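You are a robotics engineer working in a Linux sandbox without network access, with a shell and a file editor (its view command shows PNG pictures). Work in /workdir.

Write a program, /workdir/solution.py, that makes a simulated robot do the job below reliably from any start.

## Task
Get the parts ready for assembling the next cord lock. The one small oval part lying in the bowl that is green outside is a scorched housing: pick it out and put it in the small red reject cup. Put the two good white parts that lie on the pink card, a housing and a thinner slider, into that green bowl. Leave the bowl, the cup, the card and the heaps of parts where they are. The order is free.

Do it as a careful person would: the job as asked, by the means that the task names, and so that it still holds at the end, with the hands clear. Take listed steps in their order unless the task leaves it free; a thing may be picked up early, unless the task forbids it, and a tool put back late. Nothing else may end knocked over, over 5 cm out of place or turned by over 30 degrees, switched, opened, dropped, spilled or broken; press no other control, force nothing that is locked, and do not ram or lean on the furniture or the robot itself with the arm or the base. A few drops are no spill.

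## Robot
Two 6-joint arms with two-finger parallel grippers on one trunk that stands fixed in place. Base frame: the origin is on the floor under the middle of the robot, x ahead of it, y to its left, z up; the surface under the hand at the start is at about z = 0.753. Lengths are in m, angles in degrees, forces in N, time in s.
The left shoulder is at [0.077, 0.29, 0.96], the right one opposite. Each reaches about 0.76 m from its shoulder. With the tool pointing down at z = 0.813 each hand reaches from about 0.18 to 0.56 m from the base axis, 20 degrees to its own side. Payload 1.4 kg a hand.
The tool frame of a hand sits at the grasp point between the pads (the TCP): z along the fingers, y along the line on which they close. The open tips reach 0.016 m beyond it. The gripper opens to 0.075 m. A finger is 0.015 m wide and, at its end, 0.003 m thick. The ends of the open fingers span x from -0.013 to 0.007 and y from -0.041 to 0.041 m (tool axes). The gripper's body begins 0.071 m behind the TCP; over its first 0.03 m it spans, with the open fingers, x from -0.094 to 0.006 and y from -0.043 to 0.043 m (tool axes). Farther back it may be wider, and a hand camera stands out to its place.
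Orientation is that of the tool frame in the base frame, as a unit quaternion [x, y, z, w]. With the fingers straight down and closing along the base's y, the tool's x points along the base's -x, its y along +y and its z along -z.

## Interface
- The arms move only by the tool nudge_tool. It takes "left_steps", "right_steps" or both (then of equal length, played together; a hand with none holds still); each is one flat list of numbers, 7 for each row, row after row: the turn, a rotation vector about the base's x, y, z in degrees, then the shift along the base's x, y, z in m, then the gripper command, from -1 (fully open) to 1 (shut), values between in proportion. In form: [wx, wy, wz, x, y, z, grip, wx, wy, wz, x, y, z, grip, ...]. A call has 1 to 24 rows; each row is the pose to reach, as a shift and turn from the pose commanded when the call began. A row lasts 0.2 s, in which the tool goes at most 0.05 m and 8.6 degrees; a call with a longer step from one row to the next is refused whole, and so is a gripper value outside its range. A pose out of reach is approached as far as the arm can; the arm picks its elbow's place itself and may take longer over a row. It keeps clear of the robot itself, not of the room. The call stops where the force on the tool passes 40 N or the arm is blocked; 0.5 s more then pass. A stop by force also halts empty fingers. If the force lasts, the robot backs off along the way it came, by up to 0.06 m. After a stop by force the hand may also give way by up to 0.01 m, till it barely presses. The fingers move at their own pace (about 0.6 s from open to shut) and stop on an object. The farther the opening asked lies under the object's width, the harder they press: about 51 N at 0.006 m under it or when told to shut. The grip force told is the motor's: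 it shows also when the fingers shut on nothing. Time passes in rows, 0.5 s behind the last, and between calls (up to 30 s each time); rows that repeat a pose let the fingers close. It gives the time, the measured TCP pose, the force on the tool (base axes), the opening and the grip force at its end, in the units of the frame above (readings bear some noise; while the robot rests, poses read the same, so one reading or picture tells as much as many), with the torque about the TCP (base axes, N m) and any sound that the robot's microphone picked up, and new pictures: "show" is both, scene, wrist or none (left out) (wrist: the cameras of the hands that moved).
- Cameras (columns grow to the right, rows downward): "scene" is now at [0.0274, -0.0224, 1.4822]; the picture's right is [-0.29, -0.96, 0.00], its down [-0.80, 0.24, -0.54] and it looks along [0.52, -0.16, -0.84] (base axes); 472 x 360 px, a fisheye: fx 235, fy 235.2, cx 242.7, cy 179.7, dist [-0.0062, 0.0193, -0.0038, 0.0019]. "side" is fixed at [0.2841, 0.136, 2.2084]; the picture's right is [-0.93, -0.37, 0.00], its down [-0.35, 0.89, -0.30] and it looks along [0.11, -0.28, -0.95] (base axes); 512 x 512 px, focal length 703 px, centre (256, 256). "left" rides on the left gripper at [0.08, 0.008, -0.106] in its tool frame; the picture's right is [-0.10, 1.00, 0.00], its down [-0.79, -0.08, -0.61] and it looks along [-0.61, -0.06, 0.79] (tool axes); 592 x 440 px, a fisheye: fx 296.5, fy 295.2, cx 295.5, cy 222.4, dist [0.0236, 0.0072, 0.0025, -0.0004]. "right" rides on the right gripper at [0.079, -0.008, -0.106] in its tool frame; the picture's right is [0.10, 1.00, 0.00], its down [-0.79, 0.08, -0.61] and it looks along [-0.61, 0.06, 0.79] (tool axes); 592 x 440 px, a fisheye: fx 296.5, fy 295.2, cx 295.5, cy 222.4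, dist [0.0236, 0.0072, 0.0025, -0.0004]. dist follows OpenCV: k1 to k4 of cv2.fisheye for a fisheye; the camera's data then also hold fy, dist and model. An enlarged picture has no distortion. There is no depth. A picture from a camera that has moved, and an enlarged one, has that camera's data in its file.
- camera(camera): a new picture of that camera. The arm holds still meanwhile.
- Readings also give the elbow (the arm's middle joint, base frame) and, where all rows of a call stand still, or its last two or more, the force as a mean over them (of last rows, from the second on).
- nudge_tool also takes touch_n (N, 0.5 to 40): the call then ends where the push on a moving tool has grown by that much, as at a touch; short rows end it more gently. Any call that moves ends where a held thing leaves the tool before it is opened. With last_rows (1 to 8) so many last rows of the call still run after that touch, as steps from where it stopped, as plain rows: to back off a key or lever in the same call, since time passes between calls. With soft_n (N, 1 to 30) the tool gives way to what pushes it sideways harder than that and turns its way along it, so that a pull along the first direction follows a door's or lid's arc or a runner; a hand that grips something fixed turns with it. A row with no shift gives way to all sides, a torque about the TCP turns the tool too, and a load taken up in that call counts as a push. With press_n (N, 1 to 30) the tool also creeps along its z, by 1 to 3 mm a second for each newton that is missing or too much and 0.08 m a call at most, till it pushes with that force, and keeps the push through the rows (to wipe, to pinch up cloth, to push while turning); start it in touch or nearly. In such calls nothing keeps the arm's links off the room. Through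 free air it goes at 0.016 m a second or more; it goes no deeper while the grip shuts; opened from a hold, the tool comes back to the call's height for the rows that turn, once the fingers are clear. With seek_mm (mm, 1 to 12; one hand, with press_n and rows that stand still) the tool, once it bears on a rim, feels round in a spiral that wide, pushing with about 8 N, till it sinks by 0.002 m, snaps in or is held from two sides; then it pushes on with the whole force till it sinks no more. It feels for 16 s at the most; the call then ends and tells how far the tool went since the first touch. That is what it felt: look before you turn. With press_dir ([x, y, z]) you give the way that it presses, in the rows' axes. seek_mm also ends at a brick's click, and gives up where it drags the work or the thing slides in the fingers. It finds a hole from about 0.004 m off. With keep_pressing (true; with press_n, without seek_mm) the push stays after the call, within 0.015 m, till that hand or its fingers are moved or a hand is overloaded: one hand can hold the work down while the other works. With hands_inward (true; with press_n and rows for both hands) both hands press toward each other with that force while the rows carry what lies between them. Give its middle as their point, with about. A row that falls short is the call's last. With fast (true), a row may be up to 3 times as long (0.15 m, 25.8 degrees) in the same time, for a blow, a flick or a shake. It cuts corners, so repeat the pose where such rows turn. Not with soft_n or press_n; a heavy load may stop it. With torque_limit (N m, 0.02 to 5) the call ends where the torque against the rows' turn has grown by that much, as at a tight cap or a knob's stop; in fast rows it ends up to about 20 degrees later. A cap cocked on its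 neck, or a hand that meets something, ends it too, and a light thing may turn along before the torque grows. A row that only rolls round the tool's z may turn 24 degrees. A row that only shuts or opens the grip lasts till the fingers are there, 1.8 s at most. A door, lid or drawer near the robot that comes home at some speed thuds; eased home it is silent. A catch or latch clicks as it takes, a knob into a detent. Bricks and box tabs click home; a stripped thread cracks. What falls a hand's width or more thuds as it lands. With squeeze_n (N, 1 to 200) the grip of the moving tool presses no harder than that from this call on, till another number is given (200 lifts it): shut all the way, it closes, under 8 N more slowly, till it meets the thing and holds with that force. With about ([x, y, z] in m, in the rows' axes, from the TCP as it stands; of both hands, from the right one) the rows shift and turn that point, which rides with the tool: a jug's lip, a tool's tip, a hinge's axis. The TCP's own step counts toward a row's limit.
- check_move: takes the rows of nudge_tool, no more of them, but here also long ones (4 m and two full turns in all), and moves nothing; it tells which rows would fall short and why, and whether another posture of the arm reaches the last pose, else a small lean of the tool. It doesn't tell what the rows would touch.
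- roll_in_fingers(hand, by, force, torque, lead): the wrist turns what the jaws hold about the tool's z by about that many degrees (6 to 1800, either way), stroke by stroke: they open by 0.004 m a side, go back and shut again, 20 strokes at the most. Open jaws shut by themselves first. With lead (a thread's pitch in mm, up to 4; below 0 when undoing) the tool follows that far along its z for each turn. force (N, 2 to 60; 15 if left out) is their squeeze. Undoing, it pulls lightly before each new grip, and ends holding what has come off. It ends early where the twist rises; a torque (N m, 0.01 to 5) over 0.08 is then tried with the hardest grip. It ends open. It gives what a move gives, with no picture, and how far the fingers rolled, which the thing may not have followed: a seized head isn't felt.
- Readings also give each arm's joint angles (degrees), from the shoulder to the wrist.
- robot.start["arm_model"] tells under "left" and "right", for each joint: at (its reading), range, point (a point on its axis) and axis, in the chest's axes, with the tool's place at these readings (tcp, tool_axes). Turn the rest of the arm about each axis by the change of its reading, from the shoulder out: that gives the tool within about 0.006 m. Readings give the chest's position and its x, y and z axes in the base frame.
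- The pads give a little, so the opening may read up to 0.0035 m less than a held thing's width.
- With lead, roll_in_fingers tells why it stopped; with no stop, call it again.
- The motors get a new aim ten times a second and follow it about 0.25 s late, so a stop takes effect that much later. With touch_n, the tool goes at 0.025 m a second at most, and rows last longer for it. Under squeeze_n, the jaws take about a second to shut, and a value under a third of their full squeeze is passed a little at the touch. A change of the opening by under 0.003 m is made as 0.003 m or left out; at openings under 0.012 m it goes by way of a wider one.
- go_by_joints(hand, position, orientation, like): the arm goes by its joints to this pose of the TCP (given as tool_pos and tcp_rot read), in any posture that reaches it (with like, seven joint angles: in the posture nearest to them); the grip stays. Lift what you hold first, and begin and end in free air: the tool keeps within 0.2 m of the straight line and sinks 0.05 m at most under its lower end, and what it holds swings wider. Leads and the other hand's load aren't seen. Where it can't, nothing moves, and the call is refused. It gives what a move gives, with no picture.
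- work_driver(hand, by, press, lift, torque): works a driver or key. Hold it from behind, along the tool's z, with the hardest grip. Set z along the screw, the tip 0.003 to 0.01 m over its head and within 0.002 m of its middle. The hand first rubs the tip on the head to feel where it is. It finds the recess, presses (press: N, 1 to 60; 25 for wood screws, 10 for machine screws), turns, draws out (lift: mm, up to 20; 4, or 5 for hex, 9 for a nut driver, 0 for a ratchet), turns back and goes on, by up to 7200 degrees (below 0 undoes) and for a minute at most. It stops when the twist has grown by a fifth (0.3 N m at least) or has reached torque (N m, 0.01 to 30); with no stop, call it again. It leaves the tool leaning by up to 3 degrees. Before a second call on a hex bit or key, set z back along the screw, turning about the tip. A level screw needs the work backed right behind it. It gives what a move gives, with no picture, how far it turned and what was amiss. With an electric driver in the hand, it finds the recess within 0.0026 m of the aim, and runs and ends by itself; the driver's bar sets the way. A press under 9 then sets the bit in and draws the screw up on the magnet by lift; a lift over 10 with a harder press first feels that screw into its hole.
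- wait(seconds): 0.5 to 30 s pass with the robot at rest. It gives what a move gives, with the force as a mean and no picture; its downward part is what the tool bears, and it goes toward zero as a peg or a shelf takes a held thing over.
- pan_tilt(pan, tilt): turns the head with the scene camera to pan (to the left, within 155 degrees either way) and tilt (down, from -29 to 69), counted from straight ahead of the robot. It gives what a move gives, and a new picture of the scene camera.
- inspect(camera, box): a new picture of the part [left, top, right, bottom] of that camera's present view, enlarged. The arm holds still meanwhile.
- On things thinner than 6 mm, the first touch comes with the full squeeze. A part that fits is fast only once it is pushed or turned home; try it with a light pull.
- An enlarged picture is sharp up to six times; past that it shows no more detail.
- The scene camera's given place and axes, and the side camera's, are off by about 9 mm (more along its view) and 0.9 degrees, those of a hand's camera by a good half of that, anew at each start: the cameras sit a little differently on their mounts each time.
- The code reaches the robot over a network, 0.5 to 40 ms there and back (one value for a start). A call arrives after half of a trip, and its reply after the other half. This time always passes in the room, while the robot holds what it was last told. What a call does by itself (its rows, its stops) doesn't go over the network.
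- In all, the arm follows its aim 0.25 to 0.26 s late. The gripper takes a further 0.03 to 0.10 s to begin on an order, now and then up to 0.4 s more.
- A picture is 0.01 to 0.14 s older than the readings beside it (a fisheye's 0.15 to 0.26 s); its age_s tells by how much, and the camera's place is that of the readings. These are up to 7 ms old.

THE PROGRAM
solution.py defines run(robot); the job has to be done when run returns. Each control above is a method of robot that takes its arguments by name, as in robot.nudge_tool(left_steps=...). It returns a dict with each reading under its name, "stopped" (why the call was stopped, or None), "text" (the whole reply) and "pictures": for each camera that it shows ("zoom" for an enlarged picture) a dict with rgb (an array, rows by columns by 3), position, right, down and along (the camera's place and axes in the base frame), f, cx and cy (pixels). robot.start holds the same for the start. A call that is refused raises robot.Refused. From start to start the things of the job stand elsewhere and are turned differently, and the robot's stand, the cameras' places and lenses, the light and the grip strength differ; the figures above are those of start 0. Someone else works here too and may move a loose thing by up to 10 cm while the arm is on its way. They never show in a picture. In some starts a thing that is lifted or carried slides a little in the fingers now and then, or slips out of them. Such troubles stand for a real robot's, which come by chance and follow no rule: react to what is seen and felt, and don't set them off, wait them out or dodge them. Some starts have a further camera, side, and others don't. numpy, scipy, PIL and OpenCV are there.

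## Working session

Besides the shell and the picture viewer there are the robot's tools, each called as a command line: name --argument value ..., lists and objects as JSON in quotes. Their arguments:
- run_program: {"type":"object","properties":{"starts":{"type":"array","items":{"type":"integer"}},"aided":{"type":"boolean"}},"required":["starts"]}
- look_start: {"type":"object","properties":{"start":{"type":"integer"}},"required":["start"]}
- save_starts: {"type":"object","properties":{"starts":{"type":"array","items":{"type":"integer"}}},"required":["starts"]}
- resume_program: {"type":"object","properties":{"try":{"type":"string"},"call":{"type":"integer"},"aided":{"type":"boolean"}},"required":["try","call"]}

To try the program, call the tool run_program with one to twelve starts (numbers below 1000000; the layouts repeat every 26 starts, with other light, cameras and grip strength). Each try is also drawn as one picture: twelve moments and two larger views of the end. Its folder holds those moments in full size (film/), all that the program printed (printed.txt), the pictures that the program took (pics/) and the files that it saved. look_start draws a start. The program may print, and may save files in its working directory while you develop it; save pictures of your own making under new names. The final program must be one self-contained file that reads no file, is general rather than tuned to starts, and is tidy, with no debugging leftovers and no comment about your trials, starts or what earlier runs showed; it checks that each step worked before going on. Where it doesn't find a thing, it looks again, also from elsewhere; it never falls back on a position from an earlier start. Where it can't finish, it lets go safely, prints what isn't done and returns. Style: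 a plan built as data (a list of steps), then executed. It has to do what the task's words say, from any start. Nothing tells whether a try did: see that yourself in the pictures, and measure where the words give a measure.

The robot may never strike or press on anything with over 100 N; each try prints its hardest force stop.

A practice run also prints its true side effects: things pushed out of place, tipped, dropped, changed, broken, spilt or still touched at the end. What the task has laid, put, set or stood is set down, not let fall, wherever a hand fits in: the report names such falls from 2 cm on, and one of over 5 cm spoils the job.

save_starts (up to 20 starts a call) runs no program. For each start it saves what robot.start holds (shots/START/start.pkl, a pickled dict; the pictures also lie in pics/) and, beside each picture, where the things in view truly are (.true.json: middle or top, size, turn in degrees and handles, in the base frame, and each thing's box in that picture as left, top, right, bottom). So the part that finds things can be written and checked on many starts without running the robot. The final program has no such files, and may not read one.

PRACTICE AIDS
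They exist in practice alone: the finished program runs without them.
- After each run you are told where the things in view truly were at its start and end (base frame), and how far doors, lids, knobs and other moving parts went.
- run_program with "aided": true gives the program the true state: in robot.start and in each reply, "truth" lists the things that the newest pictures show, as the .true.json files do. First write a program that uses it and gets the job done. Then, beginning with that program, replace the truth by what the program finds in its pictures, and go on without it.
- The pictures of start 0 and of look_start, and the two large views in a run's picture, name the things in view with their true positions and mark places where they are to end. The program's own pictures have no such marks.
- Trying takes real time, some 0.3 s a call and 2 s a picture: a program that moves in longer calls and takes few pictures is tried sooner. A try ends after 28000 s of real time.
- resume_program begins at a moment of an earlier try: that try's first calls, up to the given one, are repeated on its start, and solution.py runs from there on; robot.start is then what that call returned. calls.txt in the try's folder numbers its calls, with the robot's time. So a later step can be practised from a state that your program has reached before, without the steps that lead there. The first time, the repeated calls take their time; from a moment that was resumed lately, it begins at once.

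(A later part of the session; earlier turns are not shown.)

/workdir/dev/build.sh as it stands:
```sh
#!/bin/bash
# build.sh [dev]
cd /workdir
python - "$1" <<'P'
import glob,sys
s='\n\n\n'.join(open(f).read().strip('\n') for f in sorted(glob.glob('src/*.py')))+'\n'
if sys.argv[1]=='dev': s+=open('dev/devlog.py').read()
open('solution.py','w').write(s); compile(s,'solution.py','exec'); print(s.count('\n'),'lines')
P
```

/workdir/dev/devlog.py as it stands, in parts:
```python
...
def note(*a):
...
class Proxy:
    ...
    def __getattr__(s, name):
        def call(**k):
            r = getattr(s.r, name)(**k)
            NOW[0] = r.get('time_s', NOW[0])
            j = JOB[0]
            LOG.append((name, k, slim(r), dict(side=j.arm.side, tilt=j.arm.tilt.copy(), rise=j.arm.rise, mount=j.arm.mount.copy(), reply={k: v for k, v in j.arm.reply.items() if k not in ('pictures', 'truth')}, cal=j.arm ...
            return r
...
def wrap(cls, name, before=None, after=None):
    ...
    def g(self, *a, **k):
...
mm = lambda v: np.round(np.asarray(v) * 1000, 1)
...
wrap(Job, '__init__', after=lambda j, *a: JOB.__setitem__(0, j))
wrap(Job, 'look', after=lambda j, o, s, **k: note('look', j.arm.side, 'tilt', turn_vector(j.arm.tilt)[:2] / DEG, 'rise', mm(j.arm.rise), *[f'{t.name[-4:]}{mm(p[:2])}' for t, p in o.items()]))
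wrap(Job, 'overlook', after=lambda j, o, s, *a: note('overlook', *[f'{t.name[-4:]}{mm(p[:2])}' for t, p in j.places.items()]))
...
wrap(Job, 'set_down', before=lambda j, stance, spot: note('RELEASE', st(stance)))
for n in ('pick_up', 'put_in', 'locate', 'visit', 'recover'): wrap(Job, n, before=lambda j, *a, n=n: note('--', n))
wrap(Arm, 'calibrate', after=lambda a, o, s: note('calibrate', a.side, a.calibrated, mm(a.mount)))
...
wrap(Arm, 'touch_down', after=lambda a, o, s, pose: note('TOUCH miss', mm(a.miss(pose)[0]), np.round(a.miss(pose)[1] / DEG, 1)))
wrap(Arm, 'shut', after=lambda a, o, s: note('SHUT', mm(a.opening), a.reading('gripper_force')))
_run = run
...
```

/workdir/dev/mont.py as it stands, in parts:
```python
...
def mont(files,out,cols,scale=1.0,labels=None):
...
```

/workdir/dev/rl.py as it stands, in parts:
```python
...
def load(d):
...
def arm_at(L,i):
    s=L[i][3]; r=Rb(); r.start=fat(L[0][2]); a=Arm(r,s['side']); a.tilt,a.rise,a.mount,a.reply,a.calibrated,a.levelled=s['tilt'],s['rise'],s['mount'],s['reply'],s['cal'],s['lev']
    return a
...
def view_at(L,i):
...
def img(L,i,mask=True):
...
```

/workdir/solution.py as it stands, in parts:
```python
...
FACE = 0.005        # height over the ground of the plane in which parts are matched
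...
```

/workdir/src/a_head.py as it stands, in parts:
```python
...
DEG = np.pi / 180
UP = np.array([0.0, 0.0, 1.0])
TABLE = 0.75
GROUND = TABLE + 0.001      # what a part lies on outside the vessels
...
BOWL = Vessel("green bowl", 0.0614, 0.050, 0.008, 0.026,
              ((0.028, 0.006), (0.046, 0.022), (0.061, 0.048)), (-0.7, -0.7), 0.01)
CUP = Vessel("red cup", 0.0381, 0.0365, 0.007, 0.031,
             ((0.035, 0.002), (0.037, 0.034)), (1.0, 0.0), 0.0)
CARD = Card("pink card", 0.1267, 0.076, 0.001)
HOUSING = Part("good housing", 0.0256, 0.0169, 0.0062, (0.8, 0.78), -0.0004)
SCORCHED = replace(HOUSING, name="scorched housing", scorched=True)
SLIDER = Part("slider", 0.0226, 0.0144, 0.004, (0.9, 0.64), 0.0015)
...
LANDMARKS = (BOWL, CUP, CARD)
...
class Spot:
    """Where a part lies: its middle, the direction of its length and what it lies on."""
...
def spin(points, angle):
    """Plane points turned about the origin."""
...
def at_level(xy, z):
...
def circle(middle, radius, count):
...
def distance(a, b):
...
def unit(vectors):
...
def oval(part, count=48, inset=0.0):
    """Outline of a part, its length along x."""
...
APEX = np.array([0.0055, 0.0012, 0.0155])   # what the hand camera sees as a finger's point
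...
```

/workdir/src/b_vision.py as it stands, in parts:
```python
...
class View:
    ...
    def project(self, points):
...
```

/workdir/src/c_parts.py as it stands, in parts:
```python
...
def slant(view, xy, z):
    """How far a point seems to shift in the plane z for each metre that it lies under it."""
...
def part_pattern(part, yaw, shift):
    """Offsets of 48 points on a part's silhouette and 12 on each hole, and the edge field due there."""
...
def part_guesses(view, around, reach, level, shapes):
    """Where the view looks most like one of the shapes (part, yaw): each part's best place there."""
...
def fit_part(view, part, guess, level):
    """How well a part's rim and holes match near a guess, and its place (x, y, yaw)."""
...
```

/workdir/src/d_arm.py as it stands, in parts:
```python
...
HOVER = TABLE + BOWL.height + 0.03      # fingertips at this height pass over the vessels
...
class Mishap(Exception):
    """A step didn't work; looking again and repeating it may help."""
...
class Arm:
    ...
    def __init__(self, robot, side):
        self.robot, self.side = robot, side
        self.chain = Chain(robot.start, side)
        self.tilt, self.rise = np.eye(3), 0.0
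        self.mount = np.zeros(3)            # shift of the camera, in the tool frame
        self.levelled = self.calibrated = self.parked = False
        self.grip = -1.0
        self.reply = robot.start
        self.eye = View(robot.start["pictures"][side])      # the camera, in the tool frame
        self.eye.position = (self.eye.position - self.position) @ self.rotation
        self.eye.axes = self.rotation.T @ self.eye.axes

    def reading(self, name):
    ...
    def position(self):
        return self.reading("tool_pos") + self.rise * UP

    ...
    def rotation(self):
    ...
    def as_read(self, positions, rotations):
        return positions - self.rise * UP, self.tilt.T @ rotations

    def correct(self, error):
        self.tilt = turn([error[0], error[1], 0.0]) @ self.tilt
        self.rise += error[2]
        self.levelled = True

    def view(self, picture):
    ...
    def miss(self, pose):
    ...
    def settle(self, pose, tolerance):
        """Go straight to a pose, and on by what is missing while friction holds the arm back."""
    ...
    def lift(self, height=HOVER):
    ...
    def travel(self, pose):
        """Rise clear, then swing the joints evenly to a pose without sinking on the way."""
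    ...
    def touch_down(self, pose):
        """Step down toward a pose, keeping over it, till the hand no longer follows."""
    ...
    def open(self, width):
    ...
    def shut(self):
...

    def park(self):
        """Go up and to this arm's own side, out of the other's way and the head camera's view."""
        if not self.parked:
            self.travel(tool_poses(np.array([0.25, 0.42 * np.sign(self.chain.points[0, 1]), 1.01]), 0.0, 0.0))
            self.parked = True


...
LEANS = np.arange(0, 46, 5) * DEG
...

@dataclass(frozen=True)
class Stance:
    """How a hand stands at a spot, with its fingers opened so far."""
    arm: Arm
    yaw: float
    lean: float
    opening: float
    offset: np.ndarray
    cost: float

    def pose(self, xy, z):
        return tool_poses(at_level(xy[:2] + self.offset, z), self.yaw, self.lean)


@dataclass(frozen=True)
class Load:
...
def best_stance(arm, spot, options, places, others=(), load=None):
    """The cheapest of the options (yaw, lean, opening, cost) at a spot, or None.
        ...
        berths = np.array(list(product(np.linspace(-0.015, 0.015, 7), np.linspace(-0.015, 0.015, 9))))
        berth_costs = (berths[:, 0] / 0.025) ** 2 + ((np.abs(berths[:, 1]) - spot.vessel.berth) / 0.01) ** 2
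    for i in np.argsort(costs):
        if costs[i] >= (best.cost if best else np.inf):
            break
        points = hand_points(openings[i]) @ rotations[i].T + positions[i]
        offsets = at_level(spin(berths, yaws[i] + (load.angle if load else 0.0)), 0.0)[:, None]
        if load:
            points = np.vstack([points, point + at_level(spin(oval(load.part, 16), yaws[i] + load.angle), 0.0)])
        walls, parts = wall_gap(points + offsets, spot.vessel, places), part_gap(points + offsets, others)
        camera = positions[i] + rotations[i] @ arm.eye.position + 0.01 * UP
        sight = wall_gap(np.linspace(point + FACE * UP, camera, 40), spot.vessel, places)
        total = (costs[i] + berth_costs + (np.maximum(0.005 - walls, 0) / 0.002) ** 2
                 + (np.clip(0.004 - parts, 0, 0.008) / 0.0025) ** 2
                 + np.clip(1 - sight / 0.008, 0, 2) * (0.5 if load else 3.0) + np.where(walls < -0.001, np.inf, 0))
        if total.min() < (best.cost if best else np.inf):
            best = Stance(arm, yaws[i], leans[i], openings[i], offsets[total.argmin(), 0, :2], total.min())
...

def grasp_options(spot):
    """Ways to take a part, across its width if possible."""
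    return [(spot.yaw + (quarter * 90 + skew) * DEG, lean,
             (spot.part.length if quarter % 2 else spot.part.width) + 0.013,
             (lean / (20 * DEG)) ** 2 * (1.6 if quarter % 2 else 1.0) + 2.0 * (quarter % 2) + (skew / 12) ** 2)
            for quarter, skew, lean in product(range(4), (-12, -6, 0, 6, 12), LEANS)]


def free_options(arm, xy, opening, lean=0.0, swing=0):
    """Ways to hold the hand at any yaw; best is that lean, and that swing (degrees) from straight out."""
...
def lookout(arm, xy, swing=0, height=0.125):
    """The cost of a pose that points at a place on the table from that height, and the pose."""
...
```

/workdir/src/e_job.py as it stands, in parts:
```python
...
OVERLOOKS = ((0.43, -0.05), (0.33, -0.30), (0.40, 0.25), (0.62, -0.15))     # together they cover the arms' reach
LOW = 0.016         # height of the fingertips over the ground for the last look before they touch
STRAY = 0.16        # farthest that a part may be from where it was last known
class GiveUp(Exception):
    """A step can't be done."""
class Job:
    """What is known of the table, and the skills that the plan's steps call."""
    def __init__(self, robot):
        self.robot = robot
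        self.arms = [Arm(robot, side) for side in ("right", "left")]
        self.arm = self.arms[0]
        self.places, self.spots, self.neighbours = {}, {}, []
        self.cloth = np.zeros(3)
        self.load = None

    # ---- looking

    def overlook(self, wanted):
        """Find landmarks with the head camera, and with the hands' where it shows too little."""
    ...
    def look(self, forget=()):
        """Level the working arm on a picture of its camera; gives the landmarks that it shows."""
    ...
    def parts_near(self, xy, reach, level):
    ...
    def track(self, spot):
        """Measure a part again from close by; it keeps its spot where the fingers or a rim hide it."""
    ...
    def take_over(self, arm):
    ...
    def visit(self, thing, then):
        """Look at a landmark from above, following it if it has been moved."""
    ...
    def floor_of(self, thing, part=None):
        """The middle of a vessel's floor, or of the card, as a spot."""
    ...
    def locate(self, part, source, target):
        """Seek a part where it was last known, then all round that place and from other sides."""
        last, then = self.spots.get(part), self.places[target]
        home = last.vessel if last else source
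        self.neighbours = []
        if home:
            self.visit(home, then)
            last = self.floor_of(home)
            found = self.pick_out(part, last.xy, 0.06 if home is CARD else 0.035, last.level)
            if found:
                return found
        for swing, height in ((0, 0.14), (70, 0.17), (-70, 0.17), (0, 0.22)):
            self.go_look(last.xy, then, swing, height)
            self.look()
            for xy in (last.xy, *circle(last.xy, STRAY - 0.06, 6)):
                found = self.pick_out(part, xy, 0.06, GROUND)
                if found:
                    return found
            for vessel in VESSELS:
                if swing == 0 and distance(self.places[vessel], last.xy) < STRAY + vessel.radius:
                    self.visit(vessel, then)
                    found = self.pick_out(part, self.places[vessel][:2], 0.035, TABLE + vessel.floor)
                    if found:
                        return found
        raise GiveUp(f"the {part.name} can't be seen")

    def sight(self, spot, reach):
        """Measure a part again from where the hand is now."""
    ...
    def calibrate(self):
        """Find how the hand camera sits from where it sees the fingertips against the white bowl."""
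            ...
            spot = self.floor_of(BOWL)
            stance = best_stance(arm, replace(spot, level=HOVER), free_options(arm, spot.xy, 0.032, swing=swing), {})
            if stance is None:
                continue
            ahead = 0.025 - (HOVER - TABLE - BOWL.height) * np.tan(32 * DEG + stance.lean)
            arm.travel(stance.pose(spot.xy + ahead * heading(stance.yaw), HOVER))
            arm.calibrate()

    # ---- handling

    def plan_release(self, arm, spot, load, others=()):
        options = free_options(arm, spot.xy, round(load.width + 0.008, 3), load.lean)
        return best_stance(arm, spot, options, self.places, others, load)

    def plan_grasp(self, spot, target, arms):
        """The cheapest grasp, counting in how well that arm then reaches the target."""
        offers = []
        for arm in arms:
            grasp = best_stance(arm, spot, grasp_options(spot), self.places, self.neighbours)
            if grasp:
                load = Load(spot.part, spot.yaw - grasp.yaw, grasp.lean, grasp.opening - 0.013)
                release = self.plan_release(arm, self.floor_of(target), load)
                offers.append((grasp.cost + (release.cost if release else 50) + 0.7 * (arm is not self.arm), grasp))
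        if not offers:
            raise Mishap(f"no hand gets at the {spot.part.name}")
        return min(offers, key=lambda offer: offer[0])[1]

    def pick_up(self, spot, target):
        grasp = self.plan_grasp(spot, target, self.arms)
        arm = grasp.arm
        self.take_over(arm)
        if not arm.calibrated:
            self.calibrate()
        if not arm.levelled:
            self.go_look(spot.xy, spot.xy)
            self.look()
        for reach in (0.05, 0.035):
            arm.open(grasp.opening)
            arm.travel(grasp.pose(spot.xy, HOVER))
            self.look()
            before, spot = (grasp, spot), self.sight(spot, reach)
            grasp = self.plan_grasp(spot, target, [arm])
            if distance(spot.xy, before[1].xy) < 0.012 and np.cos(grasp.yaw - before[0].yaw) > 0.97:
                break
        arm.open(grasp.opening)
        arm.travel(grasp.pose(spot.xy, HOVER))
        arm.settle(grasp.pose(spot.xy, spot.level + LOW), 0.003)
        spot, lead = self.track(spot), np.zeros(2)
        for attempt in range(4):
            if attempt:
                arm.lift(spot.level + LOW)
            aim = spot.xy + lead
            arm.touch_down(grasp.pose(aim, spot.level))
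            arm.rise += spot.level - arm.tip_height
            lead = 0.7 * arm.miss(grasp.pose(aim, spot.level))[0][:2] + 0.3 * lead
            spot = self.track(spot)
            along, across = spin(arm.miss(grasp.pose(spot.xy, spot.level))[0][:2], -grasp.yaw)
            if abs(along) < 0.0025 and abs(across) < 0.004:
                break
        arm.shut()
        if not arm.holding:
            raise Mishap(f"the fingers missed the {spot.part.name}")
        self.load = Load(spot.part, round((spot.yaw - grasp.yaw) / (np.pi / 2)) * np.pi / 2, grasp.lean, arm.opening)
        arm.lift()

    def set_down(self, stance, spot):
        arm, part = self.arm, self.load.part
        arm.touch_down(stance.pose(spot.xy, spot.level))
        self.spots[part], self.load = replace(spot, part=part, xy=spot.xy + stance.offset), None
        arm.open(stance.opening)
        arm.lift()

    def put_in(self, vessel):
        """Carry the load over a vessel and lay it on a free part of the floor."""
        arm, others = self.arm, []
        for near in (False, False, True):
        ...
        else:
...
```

```bash
cd /workdir; awk '$1>=565 && $1<=600' runs/007_start0/notes.txt; ls runs/007_start0; nproc
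```

```text
565 841.7 parts [519.2 -96.8] 0.012 | 
565 841.7 !! pick_up the slider isn't seen where it lay
565 841.7 -- recover
566 844.6    nudge [ 0.  0. 85.] got [-7.2 -3.5 60.1] tw [0. 0. 0.] tip z 60.8 F [-4.2 -1.2 -2.9] op 27.0
567 846.1    nudge [ 0.   0.  25.2] got [ 0.9  0.8 25.7] tw [0. 0. 0.] tip z 86.5 F [-0.2 -0.6 -2.4] op 27.0
567 846.1 -- locate
569 851.9   travel right [ 494.6 -107.6  906.8] miss [-2.6  1.1 -7.1] [24.1 56.   0.  36.3 79.4 91.6  0.9]
570 851.9 look right tilt [3.2 1.5] rise -0.1 bowl[418.9  47.2] card[531.4 -93.7]
571 851.9 parts [519.2 -96.8] 0.06 | slider@[522.9 -94.5] 95 - 1.58 | good hou@[521.3 -54.3] 92 - 1.54
571 851.9 -- pick_up
571 851.9 GRASP right yaw -85 lean 0 op 27 off [0. 0.] cost 0.1
573 859.4   travel right [522.9 -94.5 846. ] miss [ 0.1 -3.3 -4.9] [ 20.8  57.    0.   49.1  73.4  93.9 104.8]
574 859.4 look right tilt [3.1 0.4] rise 2.8  cup[ 312.  -139.9] card[528.3 -95.9]
575 859.4 parts [522.9 -94.5] 0.05 | good hou@[518.7 -57.8] 92 - 1.50 | slider@[520.5 -97.6] 94 - 1.32
575 859.4 GRASP right yaw -86 lean 0 op 27 off [0. 0.] cost 0.1
576 861.7    nudge [-2.3 -6.4 -7.8] got [-1.4 -7.4 -5.2] tw [ 0.3  1.5 -1.6] tip z 82.5 F [1.1 0.5 0.8] op 27.0
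576 861.7   travel right [520.5 -97.6 846. ] miss [-0.9  1.  -2.6] [ 19.9  56.9   0.   50.5  73.2  93.4 105.5]
577 863.6    nudge [ -0.9   1.  -65.6] got [  0.    1.5 -62.4] tw [ 0.3  0.2 -0. ] tip z 20.1 F [0.  0.7 2. ] op 27.0
578 863.6 parts [520.5 -97.6] 0.015 | slider@[518.9 -96.3] 92 - 1.04
579 865.3    nudge [-2.5  0.8 -6. ] got [-2.2  1.  -8. ] tw [ 0.1  0.4 -0.1] tip z 12.1 F [ 0.8 -0.1  2. ] op 27.0
580 866.7    nudge [-0.3 -0.2 -6. ] got [-0.6 -0.1 -3.7] tw [-0.2 -0.2  0. ] tip z 8.5 F [0.1 0.5 1.4] op 27.0
581 868.0    nudge [ 0.3 -0.1 -6. ] got [ 1.1  0.  -4.6] tw [-0.2 -0.1  0.2] tip z 3.9 F [3.7 2.1 3.4] op 27.0
582 869.4    nudge [-0. -0. -6.] got [-0.1  0.1 -0.3] tw [-0.  0.  0.] tip z 3.6 F [ 1.  -0.5  3.7] op 27.0
583 870.7    nudge [-0. -0. -6.] got [ 0.2  0.3 -0.2] tw [-0.  0.  0.] tip z 3.4 F [-3.9 -2.2  6.6] op 27.0
583 870.7 TOUCH miss [-0.9 -0.5 -2.4] [-0.2  0.1  0.2]
584 870.7 parts [518.9 -96.3] 0.012 | 
584 870.7 !! pick_up the slider isn't seen where it lay
585 873.5    nudge [ 0.  0. 85.] got [-5.9 -2.8 53.4] tw [0. 0. 0.] tip z 53.9 F [ 0.3 -0.1 -1.4] op 27.0
586 875.1    nudge [ 0.   0.  32.1] got [ 0.1  0.2 32.6] tw [0. 0. 0.] tip z 86.5 F [-0.1  0.2 -1.9] op 27.0
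588 880.2    nudge [-6.3  1.4 -8.9] got [-8.4  3.1 -8.5] tw [-1.1 -0.2  0.4] tip z 260.2 F [ 1.5 -1.3  0.6] op 27.0
588 880.2   travel right [ 250. -420. 1026.] miss [ 2.1 -1.7 -0.4] [-25.6  -2.9   0.   97.   84.7  92.4 -25.4]
calls.txt
film
film.png
log.pkl
notes.txt
pics
printed.txt
solution.py
2
```

```bash
cd /workdir; cat > dev/t_touch.py <<'P'
from rl import *
L=load('007_0')
idx=[i for i in range(len(L)) if L[i][3] and 'near' in L[i][3] and abs(L[i][3]['near'][1]-0.012)<1e-6]
print(idx)
for i in idx[:3]+idx[-3:]:
    xy,reach,level=L[i][3]['near']; a=arm_at(L,i)
    prev=arm_at(L,i-1); ex=prev.tip_height-level
    part=SCORCHED if i<40 else HOUSING if xy[1]>-0.07 else SLIDER
    out=[]
    for d in (-3,0,3,6,9,12):
        v=view_at(L,i); ray=a.rotation@unit(APEX-a.eye.position-a.mount); v.position=v.position+ray*d/1000/ray[2]
        sp=Spot(part,xy,95*DEG,level)
        shapes = [(part, sp.yaw + s * DEG) for s in range(-20, 21, 10)]
        fits=[fit_part(v,part,g[part],level) for g in part_guesses(v,xy,0.012,level,shapes)]
        sc,pl=max(fits,key=lambda f:f[0],default=(0,np.zeros(3)))
        out.append(f'{d}:{sc:.2f} {np.round((pl[:2]-xy)*1000,1)}')
    print(i,part.name,'excess %.1f'%(ex*1000),*out,sep=' | ')
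P
cd dev; python t_touch.py
```

```text
[26, 61, 81, 102, 118, 136, 161, 186, 208, 235, 251, 267, 283, 308, 328, 346, 365, 385, 409, 428, 448, 469, 488, 508, 527, 547, 565, 584]
26 | scorched housing | excess 1.6 | -3:1.05 [-0.3 -0.7] | 0:1.03 [-0.3 -0.4] | 3:0.81 [-1.1 -0.1] | 6:0.78 [-1.3 -0.1] | 9:0.79 [ -0.3 -11.5] | 12:0.76 [ -1.2 -11.4]
61 | good housing | excess 2.7 | -3:0.95 [ 1.1 -3.6] | 0:1.05 [ 1.  -3.3] | 3:1.13 [ 0.3 -3.1] | 6:0.88 [ 0.4 -2.9] | 9:0.69 [ 0.7 -1.6] | 12:0.91 [ 0.3 -1. ]
81 | good housing | excess 2.9 | -3:0.99 [ 0.  -3.5] | 0:1.08 [-0.2 -3.2] | 3:1.16 [-1.1 -3. ] | 6:0.88 [-0.6 -2.6] | 9:0.67 [-0.9 -1.5] | 12:0.88 [-1.4 -0.8]
547 | slider | excess 2.1 | -3:0.78 [-0.4  3.6] | 0:0.78 [-0.7  3.2] | 3:0.84 [-0.8  3.1] | 6:1.03 [-0.9  3.1] | 9:1.03 [-0.9  3.2] | 12:1.05 [-1.   3.5]
565 | slider | excess 2.7 | -3:0.70 [-0.6  4.4] | 0:0.71 [-1.   4.1] | 3:0.80 [-1.1  3.9] | 6:0.97 [-1.3  4. ] | 9:1.01 [-1.4  4.1] | 12:1.04 [-1.4  4.4]
584 | slider | excess 2.6 | -3:0.78 [-0.3  3.4] | 0:0.77 [-0.5  3. ] | 3:0.85 [-0.7  2.8] | 6:1.01 [-0.8  2.8] | 9:1.03 [-0.8  2.9] | 12:1.01 [-0.8  3.2]
```

```bash
cd /workdir; cat > dev/t_touch2.py <<'P'
from rl import *
L=load('007_0')
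ims=[];lab=[]
for i,part,ds in ((584,SLIDER,(3,9)),(81,HOUSING,(3,)),(26,SCORCHED,(1.5,))):
    xy,reach,level=L[i][3]['near']; a=arm_at(L,i)
    for d in ds:
        im,v=img(L,i); ray=a.rotation@unit(APEX-a.eye.position-a.mount); v.position=v.position+ray*d/1000/ray[2]
        shapes = [(part, (95 + s) * DEG) for s in range(-20, 21, 10)]
        fits=[fit_part(v,part,g[part],level) for g in part_guesses(v,xy,0.012,level,shapes)]
        sc,pl=max(fits,key=lambda f:f[0])
        im=cv2.resize(im,None,fx=2,fy=2,interpolation=cv2.INTER_CUBIC)
        off,_=part_pattern(part,pl[2],slant(v,pl,level+FACE))
        P=v.project(at_level(off+pl[:2],level+FACE))*2+0.5
        for p in P: cv2.circle(im,tuple(np.round(p).astype(int)),1,(0,0,255),-1)
        c=P.mean(0).astype(int); print(im.shape,c)
        ims.append(im[max(c[1]-260,0):c[1]+260,max(c[0]-300,0):c[0]+300]); lab.append(f'{i} {d} {sc:.2f}')
mont(ims,'/workdir/dev/m1.png',2,1.0,lab)
P
cd dev; python t_touch2.py
```

```text
(1184, 1184, 3) [603 659]
(1184, 1184, 3) [604 655]
(1184, 1184, 3) [619 708]
(1184, 1184, 3) [604 723]
```

View /workdir/dev/m1.png

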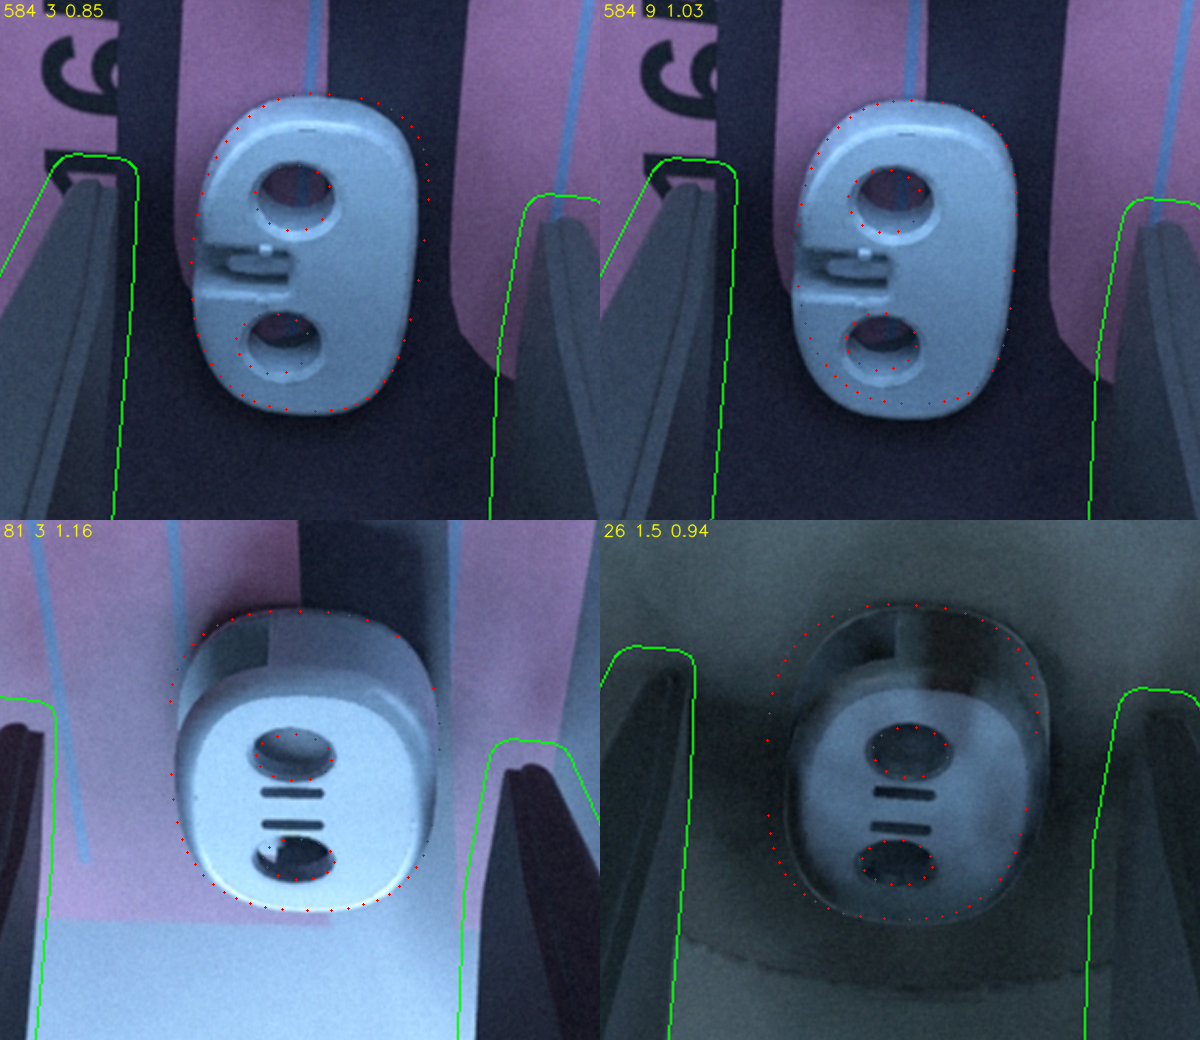

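```bash
cd /workdir; python - <<'P'
import json,glob,numpy as np
for s in range(26):
    T={}
    for f in glob.glob(f'shots/{s}/pics/*.true.json'):
        d=json.load(open(f))
        d=d if isinstance(d,list) else d.get('things',d)
        for t in d: T[t['name']]=t
    if s==0:
        for t in T.values(): print({k:v for k,v in t.items() if k!='box'})
    def p(n): 
        t=T.get(n); return None if t is None else np.round(np.array(t.get('middle',t.get('top')))[:2]*1000).astype(int)
    oth={n:p(n) for n in T if n not in('scorched cord lock housing','cord lock housing','cord lock slider','weighing bowl','reject cup')}
    print(s,'bowl',p('weighing bowl'),'cup',p('reject cup'),'hous',p('cord lock housing'),'sl',p('cord lock slider'), {n[:12]:tuple(v) for n,v in oth.items()} if s<3 else '')
P
```

```text
{'name': 'scorched cord lock housing', 'centre': [0.43, 0.05, 0.761], 'size': [0.026, 0.017, 0.006], 'yaw': 90.0, 'tilt': 0, 'foot_top_z': [0.758, 0.764]}
{'name': 'reject cup', 'centre': [0.309, -0.125, 0.768], 'size': [0.08, 0.078, 0.036], 'yaw': 66.0, 'tilt': 0, 'foot_top_z': [0.75, 0.786]}
{'name': 'cord lock housing', 'centre': [0.759, -0.532, 0.763], 'size': [0.026, 0.017, 0.006], 'yaw': -93.0, 'tilt': 156, 'foot_top_z': [0.755, 0.772]}
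{'name': 'weighing bowl', 'centre': [0.43, 0.05, 0.775], 'size': [0.125, 0.123, 0.05], 'yaw': 90.0, 'tilt': 0, 'foot_top_z': [0.75, 0.8]}
{'name': 'cord lock slider', 'centre': [0.531, -0.1, 0.753], 'size': [0.023, 0.014, 0.004], 'yaw': 90.0, 'tilt': 0, 'foot_top_z': [0.751, 0.755]}Traceback (most recent call last):
  File "<stdin>", line 13, in <module>
  File "<stdin>", line 11, in p
IndexError: too many indices for array: array is 0-dimensional, but 1 were indexed
```

View /workdir/start0/pics/000_side.png

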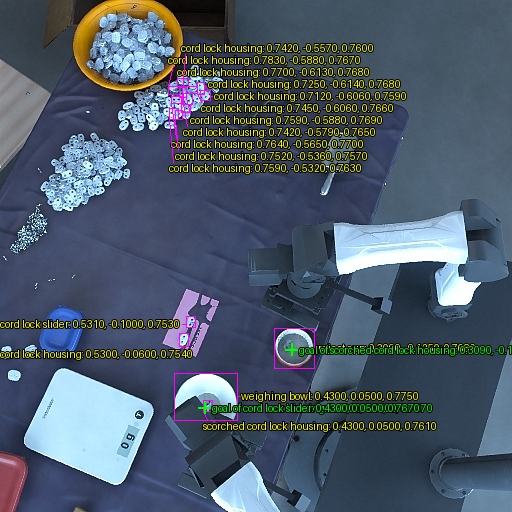

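```bash
cd /workdir; python - <<'P'
import json,glob,numpy as np
for s in range(26):
    T={}
    for f in glob.glob(f'shots/{s}/pics/*.true.json'):
        d=json.load(open(f))
        d=d if isinstance(d,list) else d.get('things',d)
        for t in d:
            if t['name']=='cord lock housing' and (t['tilt']>3 or t['centre'][2]>0.7555): continue
            T[t['name']]=t
    def p(n): 
        t=T.get(n); return None if t is None else np.round(np.array(t['centre'])[:2]*1000).astype(int)
    print(s,'bowl',p('weighing bowl'),'cup',p('reject cup'),'hous',p('cord lock housing'),'sl',p('cord lock slider'))
P
```

```text
0 bowl [430  50] cup [ 309 -125] hous [530 -60] sl [ 531 -100]
1 bowl [430 100] cup [ 397 -163] hous [530 -10] sl [531 -50]
2 bowl [430  50] cup [ 333 -137] hous [530 -60] sl [ 531 -100]
3 bowl [430  50] cup [ 425 -214] hous [530 -60] sl [ 531 -100]
4 bowl [380  50] cup [ 330 -107] hous [480 -60] sl [ 481 -100]
5 bowl [380 100] cup [ 310 -154] hous [480 -10] sl [481 -50]
6 bowl [380   0] cup [ 376 -176] hous [ 480 -110] sl [ 481 -150]
7 bowl [480   0] cup [ 436 -176] hous [ 580 -110] sl [ 581 -150]
8 bowl [430   0] cup [ 467 -279] hous [ 530 -110] sl [ 531 -150]
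9 bowl [380 100] cup [ 265 -170] hous [480 -10] sl [481 -50]
10 bowl [430 100] cup [333 -80] hous [530 -10] sl [531 -50]
11 bowl [530 150] cup [ 442 -133] hous [630  40] sl [631   0]
12 bowl [430  50] cup [ 355 -105] hous [530 -60] sl [ 531 -100]
13 bowl [380 100] cup [295 -70] hous [480 -10] sl [481 -50]
14 bowl [430   0] cup [ 362 -230] hous [ 530 -110] sl [ 531 -150]
15 bowl [430  50] cup [ 309 -111] hous [530 -60] sl [ 531 -100]
16 bowl [430  50] cup [414 -87] hous [530 -60] sl [ 531 -100]
17 bowl [430  50] cup [ 438 -142] hous [530 -60] sl [ 531 -100]
18 bowl [430  50] cup [ 304 -100] hous [530 -60] sl [ 531 -100]
19 bowl [ 339 -269] cup [ 202 -214] hous [ 332 -417] sl [ 305 -446]
20 bowl [480  50] cup [ 399 -175] hous [580 -60] sl [ 581 -100]
21 bowl [430 100] cup [384 -36] hous [530 -10] sl [531 -50]
22 bowl [380 100] cup [ 395 -189] hous [480 -10] sl [481 -50]
23 bowl [430  50] cup [ 289 -164] hous [530 -60] sl [ 531 -100]
24 bowl [430  50] cup [377 -82] hous [530 -60] sl [ 531 -100]
25 bowl [480  50] cup [ 385 -108] hous [580 -60] sl [ 581 -100]
```

```bash
cd /workdir; python - <<'P'
import re
def sub(f,a,b,n=1):
    s=open(f).read(); assert s.count(a)>=1,(f,a); open(f,'w').write(s.replace(a,b) if n==0 else s.replace(a,b,n))
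f='src/d_arm.py'
sub(f,"self.tilt, self.rise = np.eye(3), 0.0","self.tilt, self.shift = np.eye(3), np.zeros(3)")
sub(f,'self.reading("tool_pos") + self.rise * UP','self.reading("tool_pos") + self.shift')
sub(f,"return positions - self.rise * UP, self.tilt.T @ rotations","return positions - self.shift, self.tilt.T @ rotations")
sub(f,"        self.rise += error[2]\n        self.levelled = True\n",'''        self.shift = self.shift + error[2] * UP
        self.levelled = True

    def feel_ground(self, level):
        """The fingertips touch this level: that tells how far from the camera they are."""
        ray = self.rotation @ (APEX - self.eye.position - self.mount)
        step = ray / ray[2] * np.clip(level - self.tip_height, -0.005, 0.005)
        self.shift, self.mount = self.shift + step, self.mount - step @ self.rotation
''')
sub(f,'''    def park(self):''','''    def rest(self):
        self.reply = self.robot.wait(seconds=1.5)

    def park(self):''')
sub(f,'''@dataclass(frozen=True)
class Load:
    """A part in the fingers: its length's angle to the hand's yaw, and how it was taken."""
    part: Part
    angle: float
    lean: float
    width: float
''','''@dataclass(frozen=True)
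class Load:
    """A part in the fingers: where and how it was taken."""
    spot: Spot
    grasp: Stance

    @property
    def angle(self):
        """Between the part's length and the hand's yaw, once the fingers have squared it."""
        return round((self.spot.yaw - self.grasp.yaw) / (np.pi / 2)) * np.pi / 2

    @property
    def width(self):
        return self.spot.part.width if abs(np.cos(self.angle)) > 0.5 else self.spot.part.length
''')
sub(f,"oval(load.part, 16)","oval(load.spot.part, 16)")
sub(f,'''def grasp_options(spot):
    """Ways to take a part, across its width if possible."""
    return [(spot.yaw + (quarter * 90 + skew) * DEG, lean,
             (spot.part.length if quarter % 2 else spot.part.width) + 0.013,
             (lean / (20 * DEG)) ** 2 * (1.6 if quarter % 2 else 1.0) + 2.0 * (quarter % 2) + (skew / 12) ** 2)
            for quarter, skew, lean in product(range(4), (-12, -6, 0, 6, 12), LEANS)]
''','''def grasp_options(spot, failed):
    """Ways to take a part: across its width if possible, and not at a yaw that has failed."""
    options = []
    for quarter, skew, lean in product(range(4), (-12, -6, 0, 6, 12), LEANS):
        yaw, lengthwise = spot.yaw + (quarter * 90 + skew) * DEG, quarter % 2
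        opening = (spot.part.length if lengthwise else spot.part.width) + (0.013 if spot.vessel or lengthwise else 0.02)
        cost = (lean / (20 * DEG)) ** 2 * (1 + 0.6 * lengthwise) + 2.0 * lengthwise + (skew / 12) ** 2
        options.append((yaw, lean, opening, cost + sum(np.cos(yaw - other) > 0.8 for other in failed)))
    return options
''')
s=open('src/e_job.py').read()
i=s.index("    # ---- handling")
s=s[:i]+'''    # ---- handling

    def plan_release(self, load, spot, others=()):
        arm = load.grasp.arm
        options = free_options(arm, spot.xy, round(load.width + 0.008, 3), load.grasp.lean)
        return best_stance(arm, spot, options, self.places, others, load)

    def plan_grasp(self, spot, target, arms):
        """The cheapest grasp, counting in how well that arm then reaches the target."""
        offers = []
        for arm in arms:
            options = grasp_options(spot, [grasp.yaw for grasp in self.failed if grasp.arm is arm])
            grasp = best_stance(arm, spot, options, self.places, self.neighbours)
            if grasp:
                release = self.plan_release(Load(spot, grasp), self.floor_of(target))
                offers.append((grasp.cost + (release.cost if release else 50) + 0.7 * (arm is not self.arm), grasp))
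        if not offers:
            raise Mishap(f"no hand gets at the {spot.part.name}")
        return min(offers, key=lambda offer: offer[0])[1]

    def approach(self, spot, target):
        """Bring the best hand over a part; gives the part's spot as seen from there, and the grasp."""
        grasp = self.plan_grasp(spot, target, self.arms)
        arm = grasp.arm
        self.take_over(arm)
        if not arm.calibrated:
            self.calibrate()
        if not arm.levelled:
            arm.travel(lookout(arm, spot.xy)[1])
            self.look()
        for reach in (0.05, 0.035):
            arm.open(grasp.opening)
            arm.travel(grasp.pose(spot.xy, HOVER))
            self.look()
            aim, yaw, spot = spot.xy, grasp.yaw, self.sight(spot, reach)
            grasp = self.plan_grasp(spot, target, [arm])
            if distance(spot.xy, aim) < 0.012 and np.cos(grasp.yaw - yaw) > 0.97:
                break
        arm.open(grasp.opening)
        arm.travel(grasp.pose(spot.xy, HOVER))
        return spot, grasp

    def straddle(self, spot, grasp):
        """Set the open fingers on the ground to both sides of a part."""
        arm, lead = self.arm, np.zeros(2)
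        arm.settle(grasp.pose(spot.xy, spot.level + LOW), 0.005)
        spot = self.track(spot)
        for attempt in range(4):
            if attempt:
                arm.lift(spot.level + LOW)
            aim = spot.xy + lead
            arm.touch_down(grasp.pose(aim, spot.level))
            lead = 0.7 * arm.miss(grasp.pose(aim, spot.level))[0][:2] + 0.3 * lead
            arm.feel_ground(spot.level)
            spot = self.track(spot)
            along, across = spin(arm.miss(grasp.pose(spot.xy, spot.level))[0][:2], -grasp.yaw)
            if abs(along) < 0.003 and abs(across) < (grasp.opening - Load(spot, grasp).width) / 2 - 0.0025:
                break
        return spot

    def pick_up(self, spot, target):
        spot, grasp = self.approach(spot, target)
        self.failed.append(grasp)
        spot = self.straddle(spot, grasp)
        self.arm.shut()
        if not self.arm.holding:
            raise Mishap(f"the fingers missed the {spot.part.name}")
        self.load = Load(spot, grasp)
        self.arm.lift()
        self.check_hold()
        self.failed.pop()

    def check_hold(self):
        if not self.arm.holding:
            raise Mishap(f"the {self.load.spot.part.name} has left the fingers")

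    def set_down(self, stance, spot):
        """From over a spot, lower the load till it touches, and let go."""
        arm, part = self.arm, self.load.spot.part
        arm.settle(stance.pose(spot.xy, spot.level + LOW), 0.004)
        self.check_hold()
        arm.touch_down(stance.pose(spot.xy, spot.level))
        self.spots[part], self.load = replace(spot, part=part, xy=spot.xy + stance.offset), None
        arm.open(stance.opening)
        arm.lift()

    def hover_over(self, vessel, others=()):
        """Carry the load over a vessel, following it if it has been moved; None if it is out of reach."""
        for _ in range(3):
            spot = self.floor_of(vessel)
            stance = self.plan_release(self.load, spot, others)
            if stance is None:
                return None
            self.arm.travel(stance.pose(spot.xy, HOVER))
            self.check_hold()
            if vessel not in self.look():
                self.visit(vessel, spot.xy)
            elif distance(self.places[vessel], spot.xy) < 0.015:
                return stance
        raise Mishap(f"the {vessel.name} isn't where it was")

    def put_in(self, vessel):
        """Lay the load on a free part of a vessel's floor, or else where the other hand can fetch it."""
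        stance = self.hover_over(vessel)
        if stance:
            floor = self.floor_of(vessel)
            stance = self.hover_over(vessel, self.parts_near(floor.xy, 0.028, floor.level))
        if stance is None:
            return self.lay_aside()
        floor = self.floor_of(vessel)
        self.arm.settle(stance.pose(floor.xy, TABLE + vessel.height + 0.008), 0.003)
        self.set_down(stance, floor)

    def lay_aside(self):
        """Lay the load on the bare table, near the middle of both arms' reach."""
        places = [MIDDLE + offset for offset in product(np.linspace(-0.16, 0.16, 9), repeat=2)]
        for xy in sorted(places, key=lambda xy: distance(xy, MIDDLE)):
            spot = Spot(None, xy, 0.0, GROUND)
            if all(distance(xy, place) > 0.1 for place in self.places.values()):
                stance = self.plan_release(self.load, spot)
                if stance:
                    self.arm.travel(stance.pose(xy, HOVER))
                    return self.set_down(stance, spot)
        raise Mishap("there is no free place on the table")

    def recover(self):
        """After a mishap: note where a lost part fell, and get the hand clear."""
        arm = self.arm
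        arm.rest()
        if self.load and not arm.holding:
            part = self.load.spot.part
            self.spots[part], self.load = Spot(part, arm.position[:2], 0.0, GROUND), None
        if arm.grip == 1.0 and not self.load:
            arm.open(0.03)
        arm.lift()

    # ---- the plan's steps

    def survey(self):
        self.overlook(LANDMARKS)

    def bring(self, part, source, target):
        """See to it that a part lies in the target vessel; it is done when it has been seen there."""
        for _ in range(8):
            if self.load:
                self.put_in(target)
            elif self.locate(part, source, target).vessel is target:
                self.failed.clear()
                return
            else:
                self.pick_up(self.spots[part], target)
        raise GiveUp("it doesn't stay there")

    def withdraw(self):
        if self.load:
            self.lay_aside()
        for arm in self.arms:
            arm.park()


@dataclass(frozen=True)
class Step:
    words: str
    action: object
    things: tuple = ()


PLAN = [
    Step("find the bowl, the cup and the card", Job.survey),
    Step("put the scorched housing in the red cup", Job.bring, (SCORCHED, BOWL, CUP)),
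    Step("put the good housing in the green bowl", Job.bring, (HOUSING, CARD, BOWL)),
    Step("put the slider in the green bowl", Job.bring, (SLIDER, CARD, BOWL)),
    Step("see that the good housing is still in the bowl", Job.bring, (HOUSING, CARD, BOWL)),
]
WITHDRAW = Step("let go and take the hands away", Job.withdraw)


def carry_out(job, step):
    """Do a step, taking it up again after a mishap; gives None, or why it isn't done."""
    reason = None
    for _ in range(TRIES):
        try:
            if reason:
                job.recover()
            step.action(job, *step.things)
            return None
        except (Mishap, job.robot.Refused) as mishap:
            reason = str(mishap)
            print(f"Looking again: {reason}.")
        except GiveUp as obstacle:
            return str(obstacle)
    return reason


def run(robot):
    job, undone = Job(robot), []
    for step in PLAN + [WITHDRAW]:
        reason = carry_out(job, step)
        if reason:
            undone.append(f"{step.words} ({reason})")
            carry_out(job, WITHDRAW)
    print("Not done: " + "; ".join(undone) if undone else "Done.")
'''
s=s.replace('''LOW = 0.016         # height''','''MIDDLE = np.array([0.42, 0.0])
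TRIES = 8
LOW = 0.02          # height''')
s=s.replace("        self.load = None\n\n    # ---- looking","        self.load, self.failed = None, []\n\n    # ---- looking")
s=s.replace('''        last, then = self.spots.get(part), self.places[target]
''','''        if not {source, target} <= set(self.places):
            raise GiveUp("its places aren't found")
        last, then = self.spots.get(part), self.places[target]
''')
open('src/e_job.py','w').write(s)
f='dev/devlog.py'
sub(f,"rise=j.arm.rise","shift=j.arm.shift")
sub(f,"'rise', mm(j.arm.rise)","'shift', mm(j.arm.shift)")
sub(f,"for n in ('pick_up', 'put_in', 'locate', 'visit', 'recover')","for n in ('pick_up', 'put_in', 'locate', 'visit', 'recover', 'lay_aside')")
sub(f,"wrap(Arm, 'shut'","wrap(Arm, 'feel_ground', after=lambda a, o, s, l: note('feel', mm(a.mount)))\nwrap(Job, 'straddle', after=lambda j, o, s, spot, g: note('STRADDLE', mm(spin(j.arm.miss(g.pose(o.xy, o.level))[0][:2], -g.yaw))))\nwrap(Arm, 'play')\nwrap(Arm, 'shut'")
sub('dev/rl.py',"a.tilt,a.rise,a.mount,a.reply,a.calibrated,a.levelled=s['tilt'],s['rise'],","a.tilt,a.shift,a.mount,a.reply,a.calibrated,a.levelled=s['tilt'],s['shift'] if 'shift' in s else s['rise']*UP,")
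P
dev/build.sh dev
```

```text
1403 lines
```

run_program --starts '[0,11]' --aided true

```text
start 0: the program ran to its end; ended at 311 s after 218 calls; force stops 0; side effects: slider in work was dropped, not set down; cord lock slider was let fall 7 cm into its place; picture: runs/008_start0/film.png
truly, at the start (base frame, m): scorched cord lock housing middle [0.43, 0.05, 0.761], turned 90.0 degrees; reject cup middle [0.309, -0.125, 0.768], turned 66.0 degrees; cord lock housing middle [0.53, -0.06, 0.754], turned 90.0 degrees; weighing bowl middle [0.43, 0.05, 0.775], turned 90.0 degrees; cord lock slider middle [0.531, -0.1, 0.753], turned 90.0 degrees; cord lock housing middle [0.77, -0.613, 0.768], turned 10.0 degrees; cord lock housing middle [0.745, -0.606, 0.766], turned -152.0 degrees; cord lock housing middle [0.759, -0.588, 0.769], turned 123.0 degrees; cord lock housing middle [0.783, -0.588, 0.767], turned 174.0 degrees; cord lock housing middle [0.742, -0.579, 0.765], turned 139.0 degrees; cord lock housing middle [0.712, -0.606, 0.759], turned -32.0 degrees; cord lock housing middle [0.764, -0.565, 0.77], turned 23.0 degrees; cord lock housing middle [0.752, -0.536, 0.757], turned -139.0 degrees; cord lock housing middle [0.742, -0.557, 0.76], turned 6.0 degrees; cord lock housing middle [0.725, -0.614, 0.768], turned 114.0 degrees; cord lock housing middle [0.759, -0.532, 0.763], turned -93.0 degrees
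truly, at the end (base frame, m): scorched cord lock housing middle [0.291, -0.127, 0.761], turned -1.0 degrees; reject cup middle [0.309, -0.125, 0.768], turned 66.0 degrees; cord lock housing middle [0.432, 0.064, 0.761], turned 12.0 degrees; weighing bowl middle [0.431, 0.05, 0.775], turned 90.0 degrees; cord lock slider middle [0.439, 0.04, 0.76], turned -124.0 degrees; cord lock housing middle [0.77, -0.613, 0.768], turned 10.0 degrees; cord lock housing middle [0.745, -0.606, 0.766], turned -152.0 degrees; cord lock housing middle [0.759, -0.588, 0.769], turned 123.0 degrees; cord lock housing middle [0.783, -0.588, 0.767], turned 174.0 degrees; cord lock housing middle [0.742, -0.579, 0.765], turned 139.0 degrees; cord lock housing middle [0.712, -0.606, 0.759], turned -32.0 degrees; cord lock housing middle [0.764, -0.565, 0.77], turned 23.0 degrees; cord lock housing middle [0.752, -0.536, 0.757], turned -139.0 degrees; cord lock housing middle [0.742, -0.557, 0.76], turned 6.0 degrees; cord lock housing middle [0.725, -0.614, 0.768], turned 114.0 degrees; cord lock housing middle [0.759, -0.532, 0.763], turned -93.0 degrees
Looking again: the right arm stopped: stopped in row 10 (right hand): the held thing left the tool; the commanded pose is now the measured one.
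Looking again: the right arm stopped: stopped in row 1 (right hand): the held thing left the tool; the commanded pose is now the measured one.
Looking again: the right arm stopped: stopped in row 17 (right hand): the held thing left the tool; the commanded pose is now the measured one.
Done.
robot s 311, calls 219, real s 432

start 11: the program ran to its end; ended at 349 s after 259 calls; force stops 0; side effects: none; picture: runs/008_start11/film.png
truly, at the start (base frame, m): scorched cord lock housing middle [0.53, 0.15, 0.761], turned 90.0 degrees; reject cup middle [0.442, -0.133, 0.768], turned 137.0 degrees; cord lock housing middle [0.63, 0.04, 0.754], turned 90.0 degrees; weighing bowl middle [0.53, 0.15, 0.775], turned 90.0 degrees; cord lock slider middle [0.631, 0.0, 0.753], turned 90.0 degrees; cord lock housing middle [0.87, -0.513, 0.768], turned 10.0 degrees; cord lock housing middle [0.845, -0.506, 0.766], turned -152.0 degrees; cord lock housing middle [0.87, -0.477, 0.763], turned 168.0 degrees; cord lock housing middle [0.859, -0.488, 0.769], turned 123.0 degrees; cord lock housing middle [0.883, -0.488, 0.767], turned 174.0 degrees; cord lock housing middle [0.842, -0.479, 0.765], turned 139.0 degrees; cord lock housing middle [0.812, -0.506, 0.759], turned -32.0 degrees; cord lock housing middle [0.864, -0.465, 0.77], turned 23.0 degrees; cord lock housing middle [0.825, -0.514, 0.768], turned 114.0 degrees; cord lock housing middle [0.859, -0.432, 0.763], turned -93.0 degrees; cord lock housing middle [0.874, -0.448, 0.776], turned 134.0 degrees
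truly, at the end (base frame, m): scorched cord lock housing middle [0.449, -0.143, 0.761], turned -53.0 degrees; reject cup middle [0.442, -0.132, 0.768], turned 137.0 degrees; cord lock housing middle [0.543, 0.148, 0.761], turned 77.0 degrees; weighing bowl middle [0.533, 0.149, 0.775], turned 90.0 degrees; cord lock slider middle [0.668, -0.018, 0.753], turned 72.0 degrees; cord lock housing middle [0.87, -0.513, 0.768], turned 10.0 degrees; cord lock housing middle [0.845, -0.506, 0.766], turned -152.0 degrees; cord lock housing middle [0.87, -0.477, 0.763], turned 168.0 degrees; cord lock housing middle [0.859, -0.488, 0.769], turned 123.0 degrees; cord lock housing middle [0.883, -0.488, 0.767], turned 174.0 degrees; cord lock housing middle [0.842, -0.479, 0.765], turned 139.0 degrees; cord lock housing middle [0.812, -0.506, 0.759], turned -32.0 degrees; cord lock housing middle [0.864, -0.465, 0.77], turned 23.0 degrees; cord lock housing middle [0.852, -0.436, 0.757], turned -139.0 degrees; cord lock housing middle [0.842, -0.457, 0.76], turned 6.0 degrees; cord lock housing middle [0.825, -0.514, 0.768], turned 114.0 degrees
Looking again: the fingers missed the slider.
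Looking again: the fingers missed the slider.
Looking again: the fingers missed the slider.
Looking again: the fingers missed the slider.
Looking again: the fingers missed the slider.
Looking again: no hand gets at the slider.
Looking again: no hand gets at the slider.
Looking again: no hand gets at the slider.
Not done: put the slider in the green bowl (no hand gets at the slider)
robot s 349, calls 260, real s 436
```

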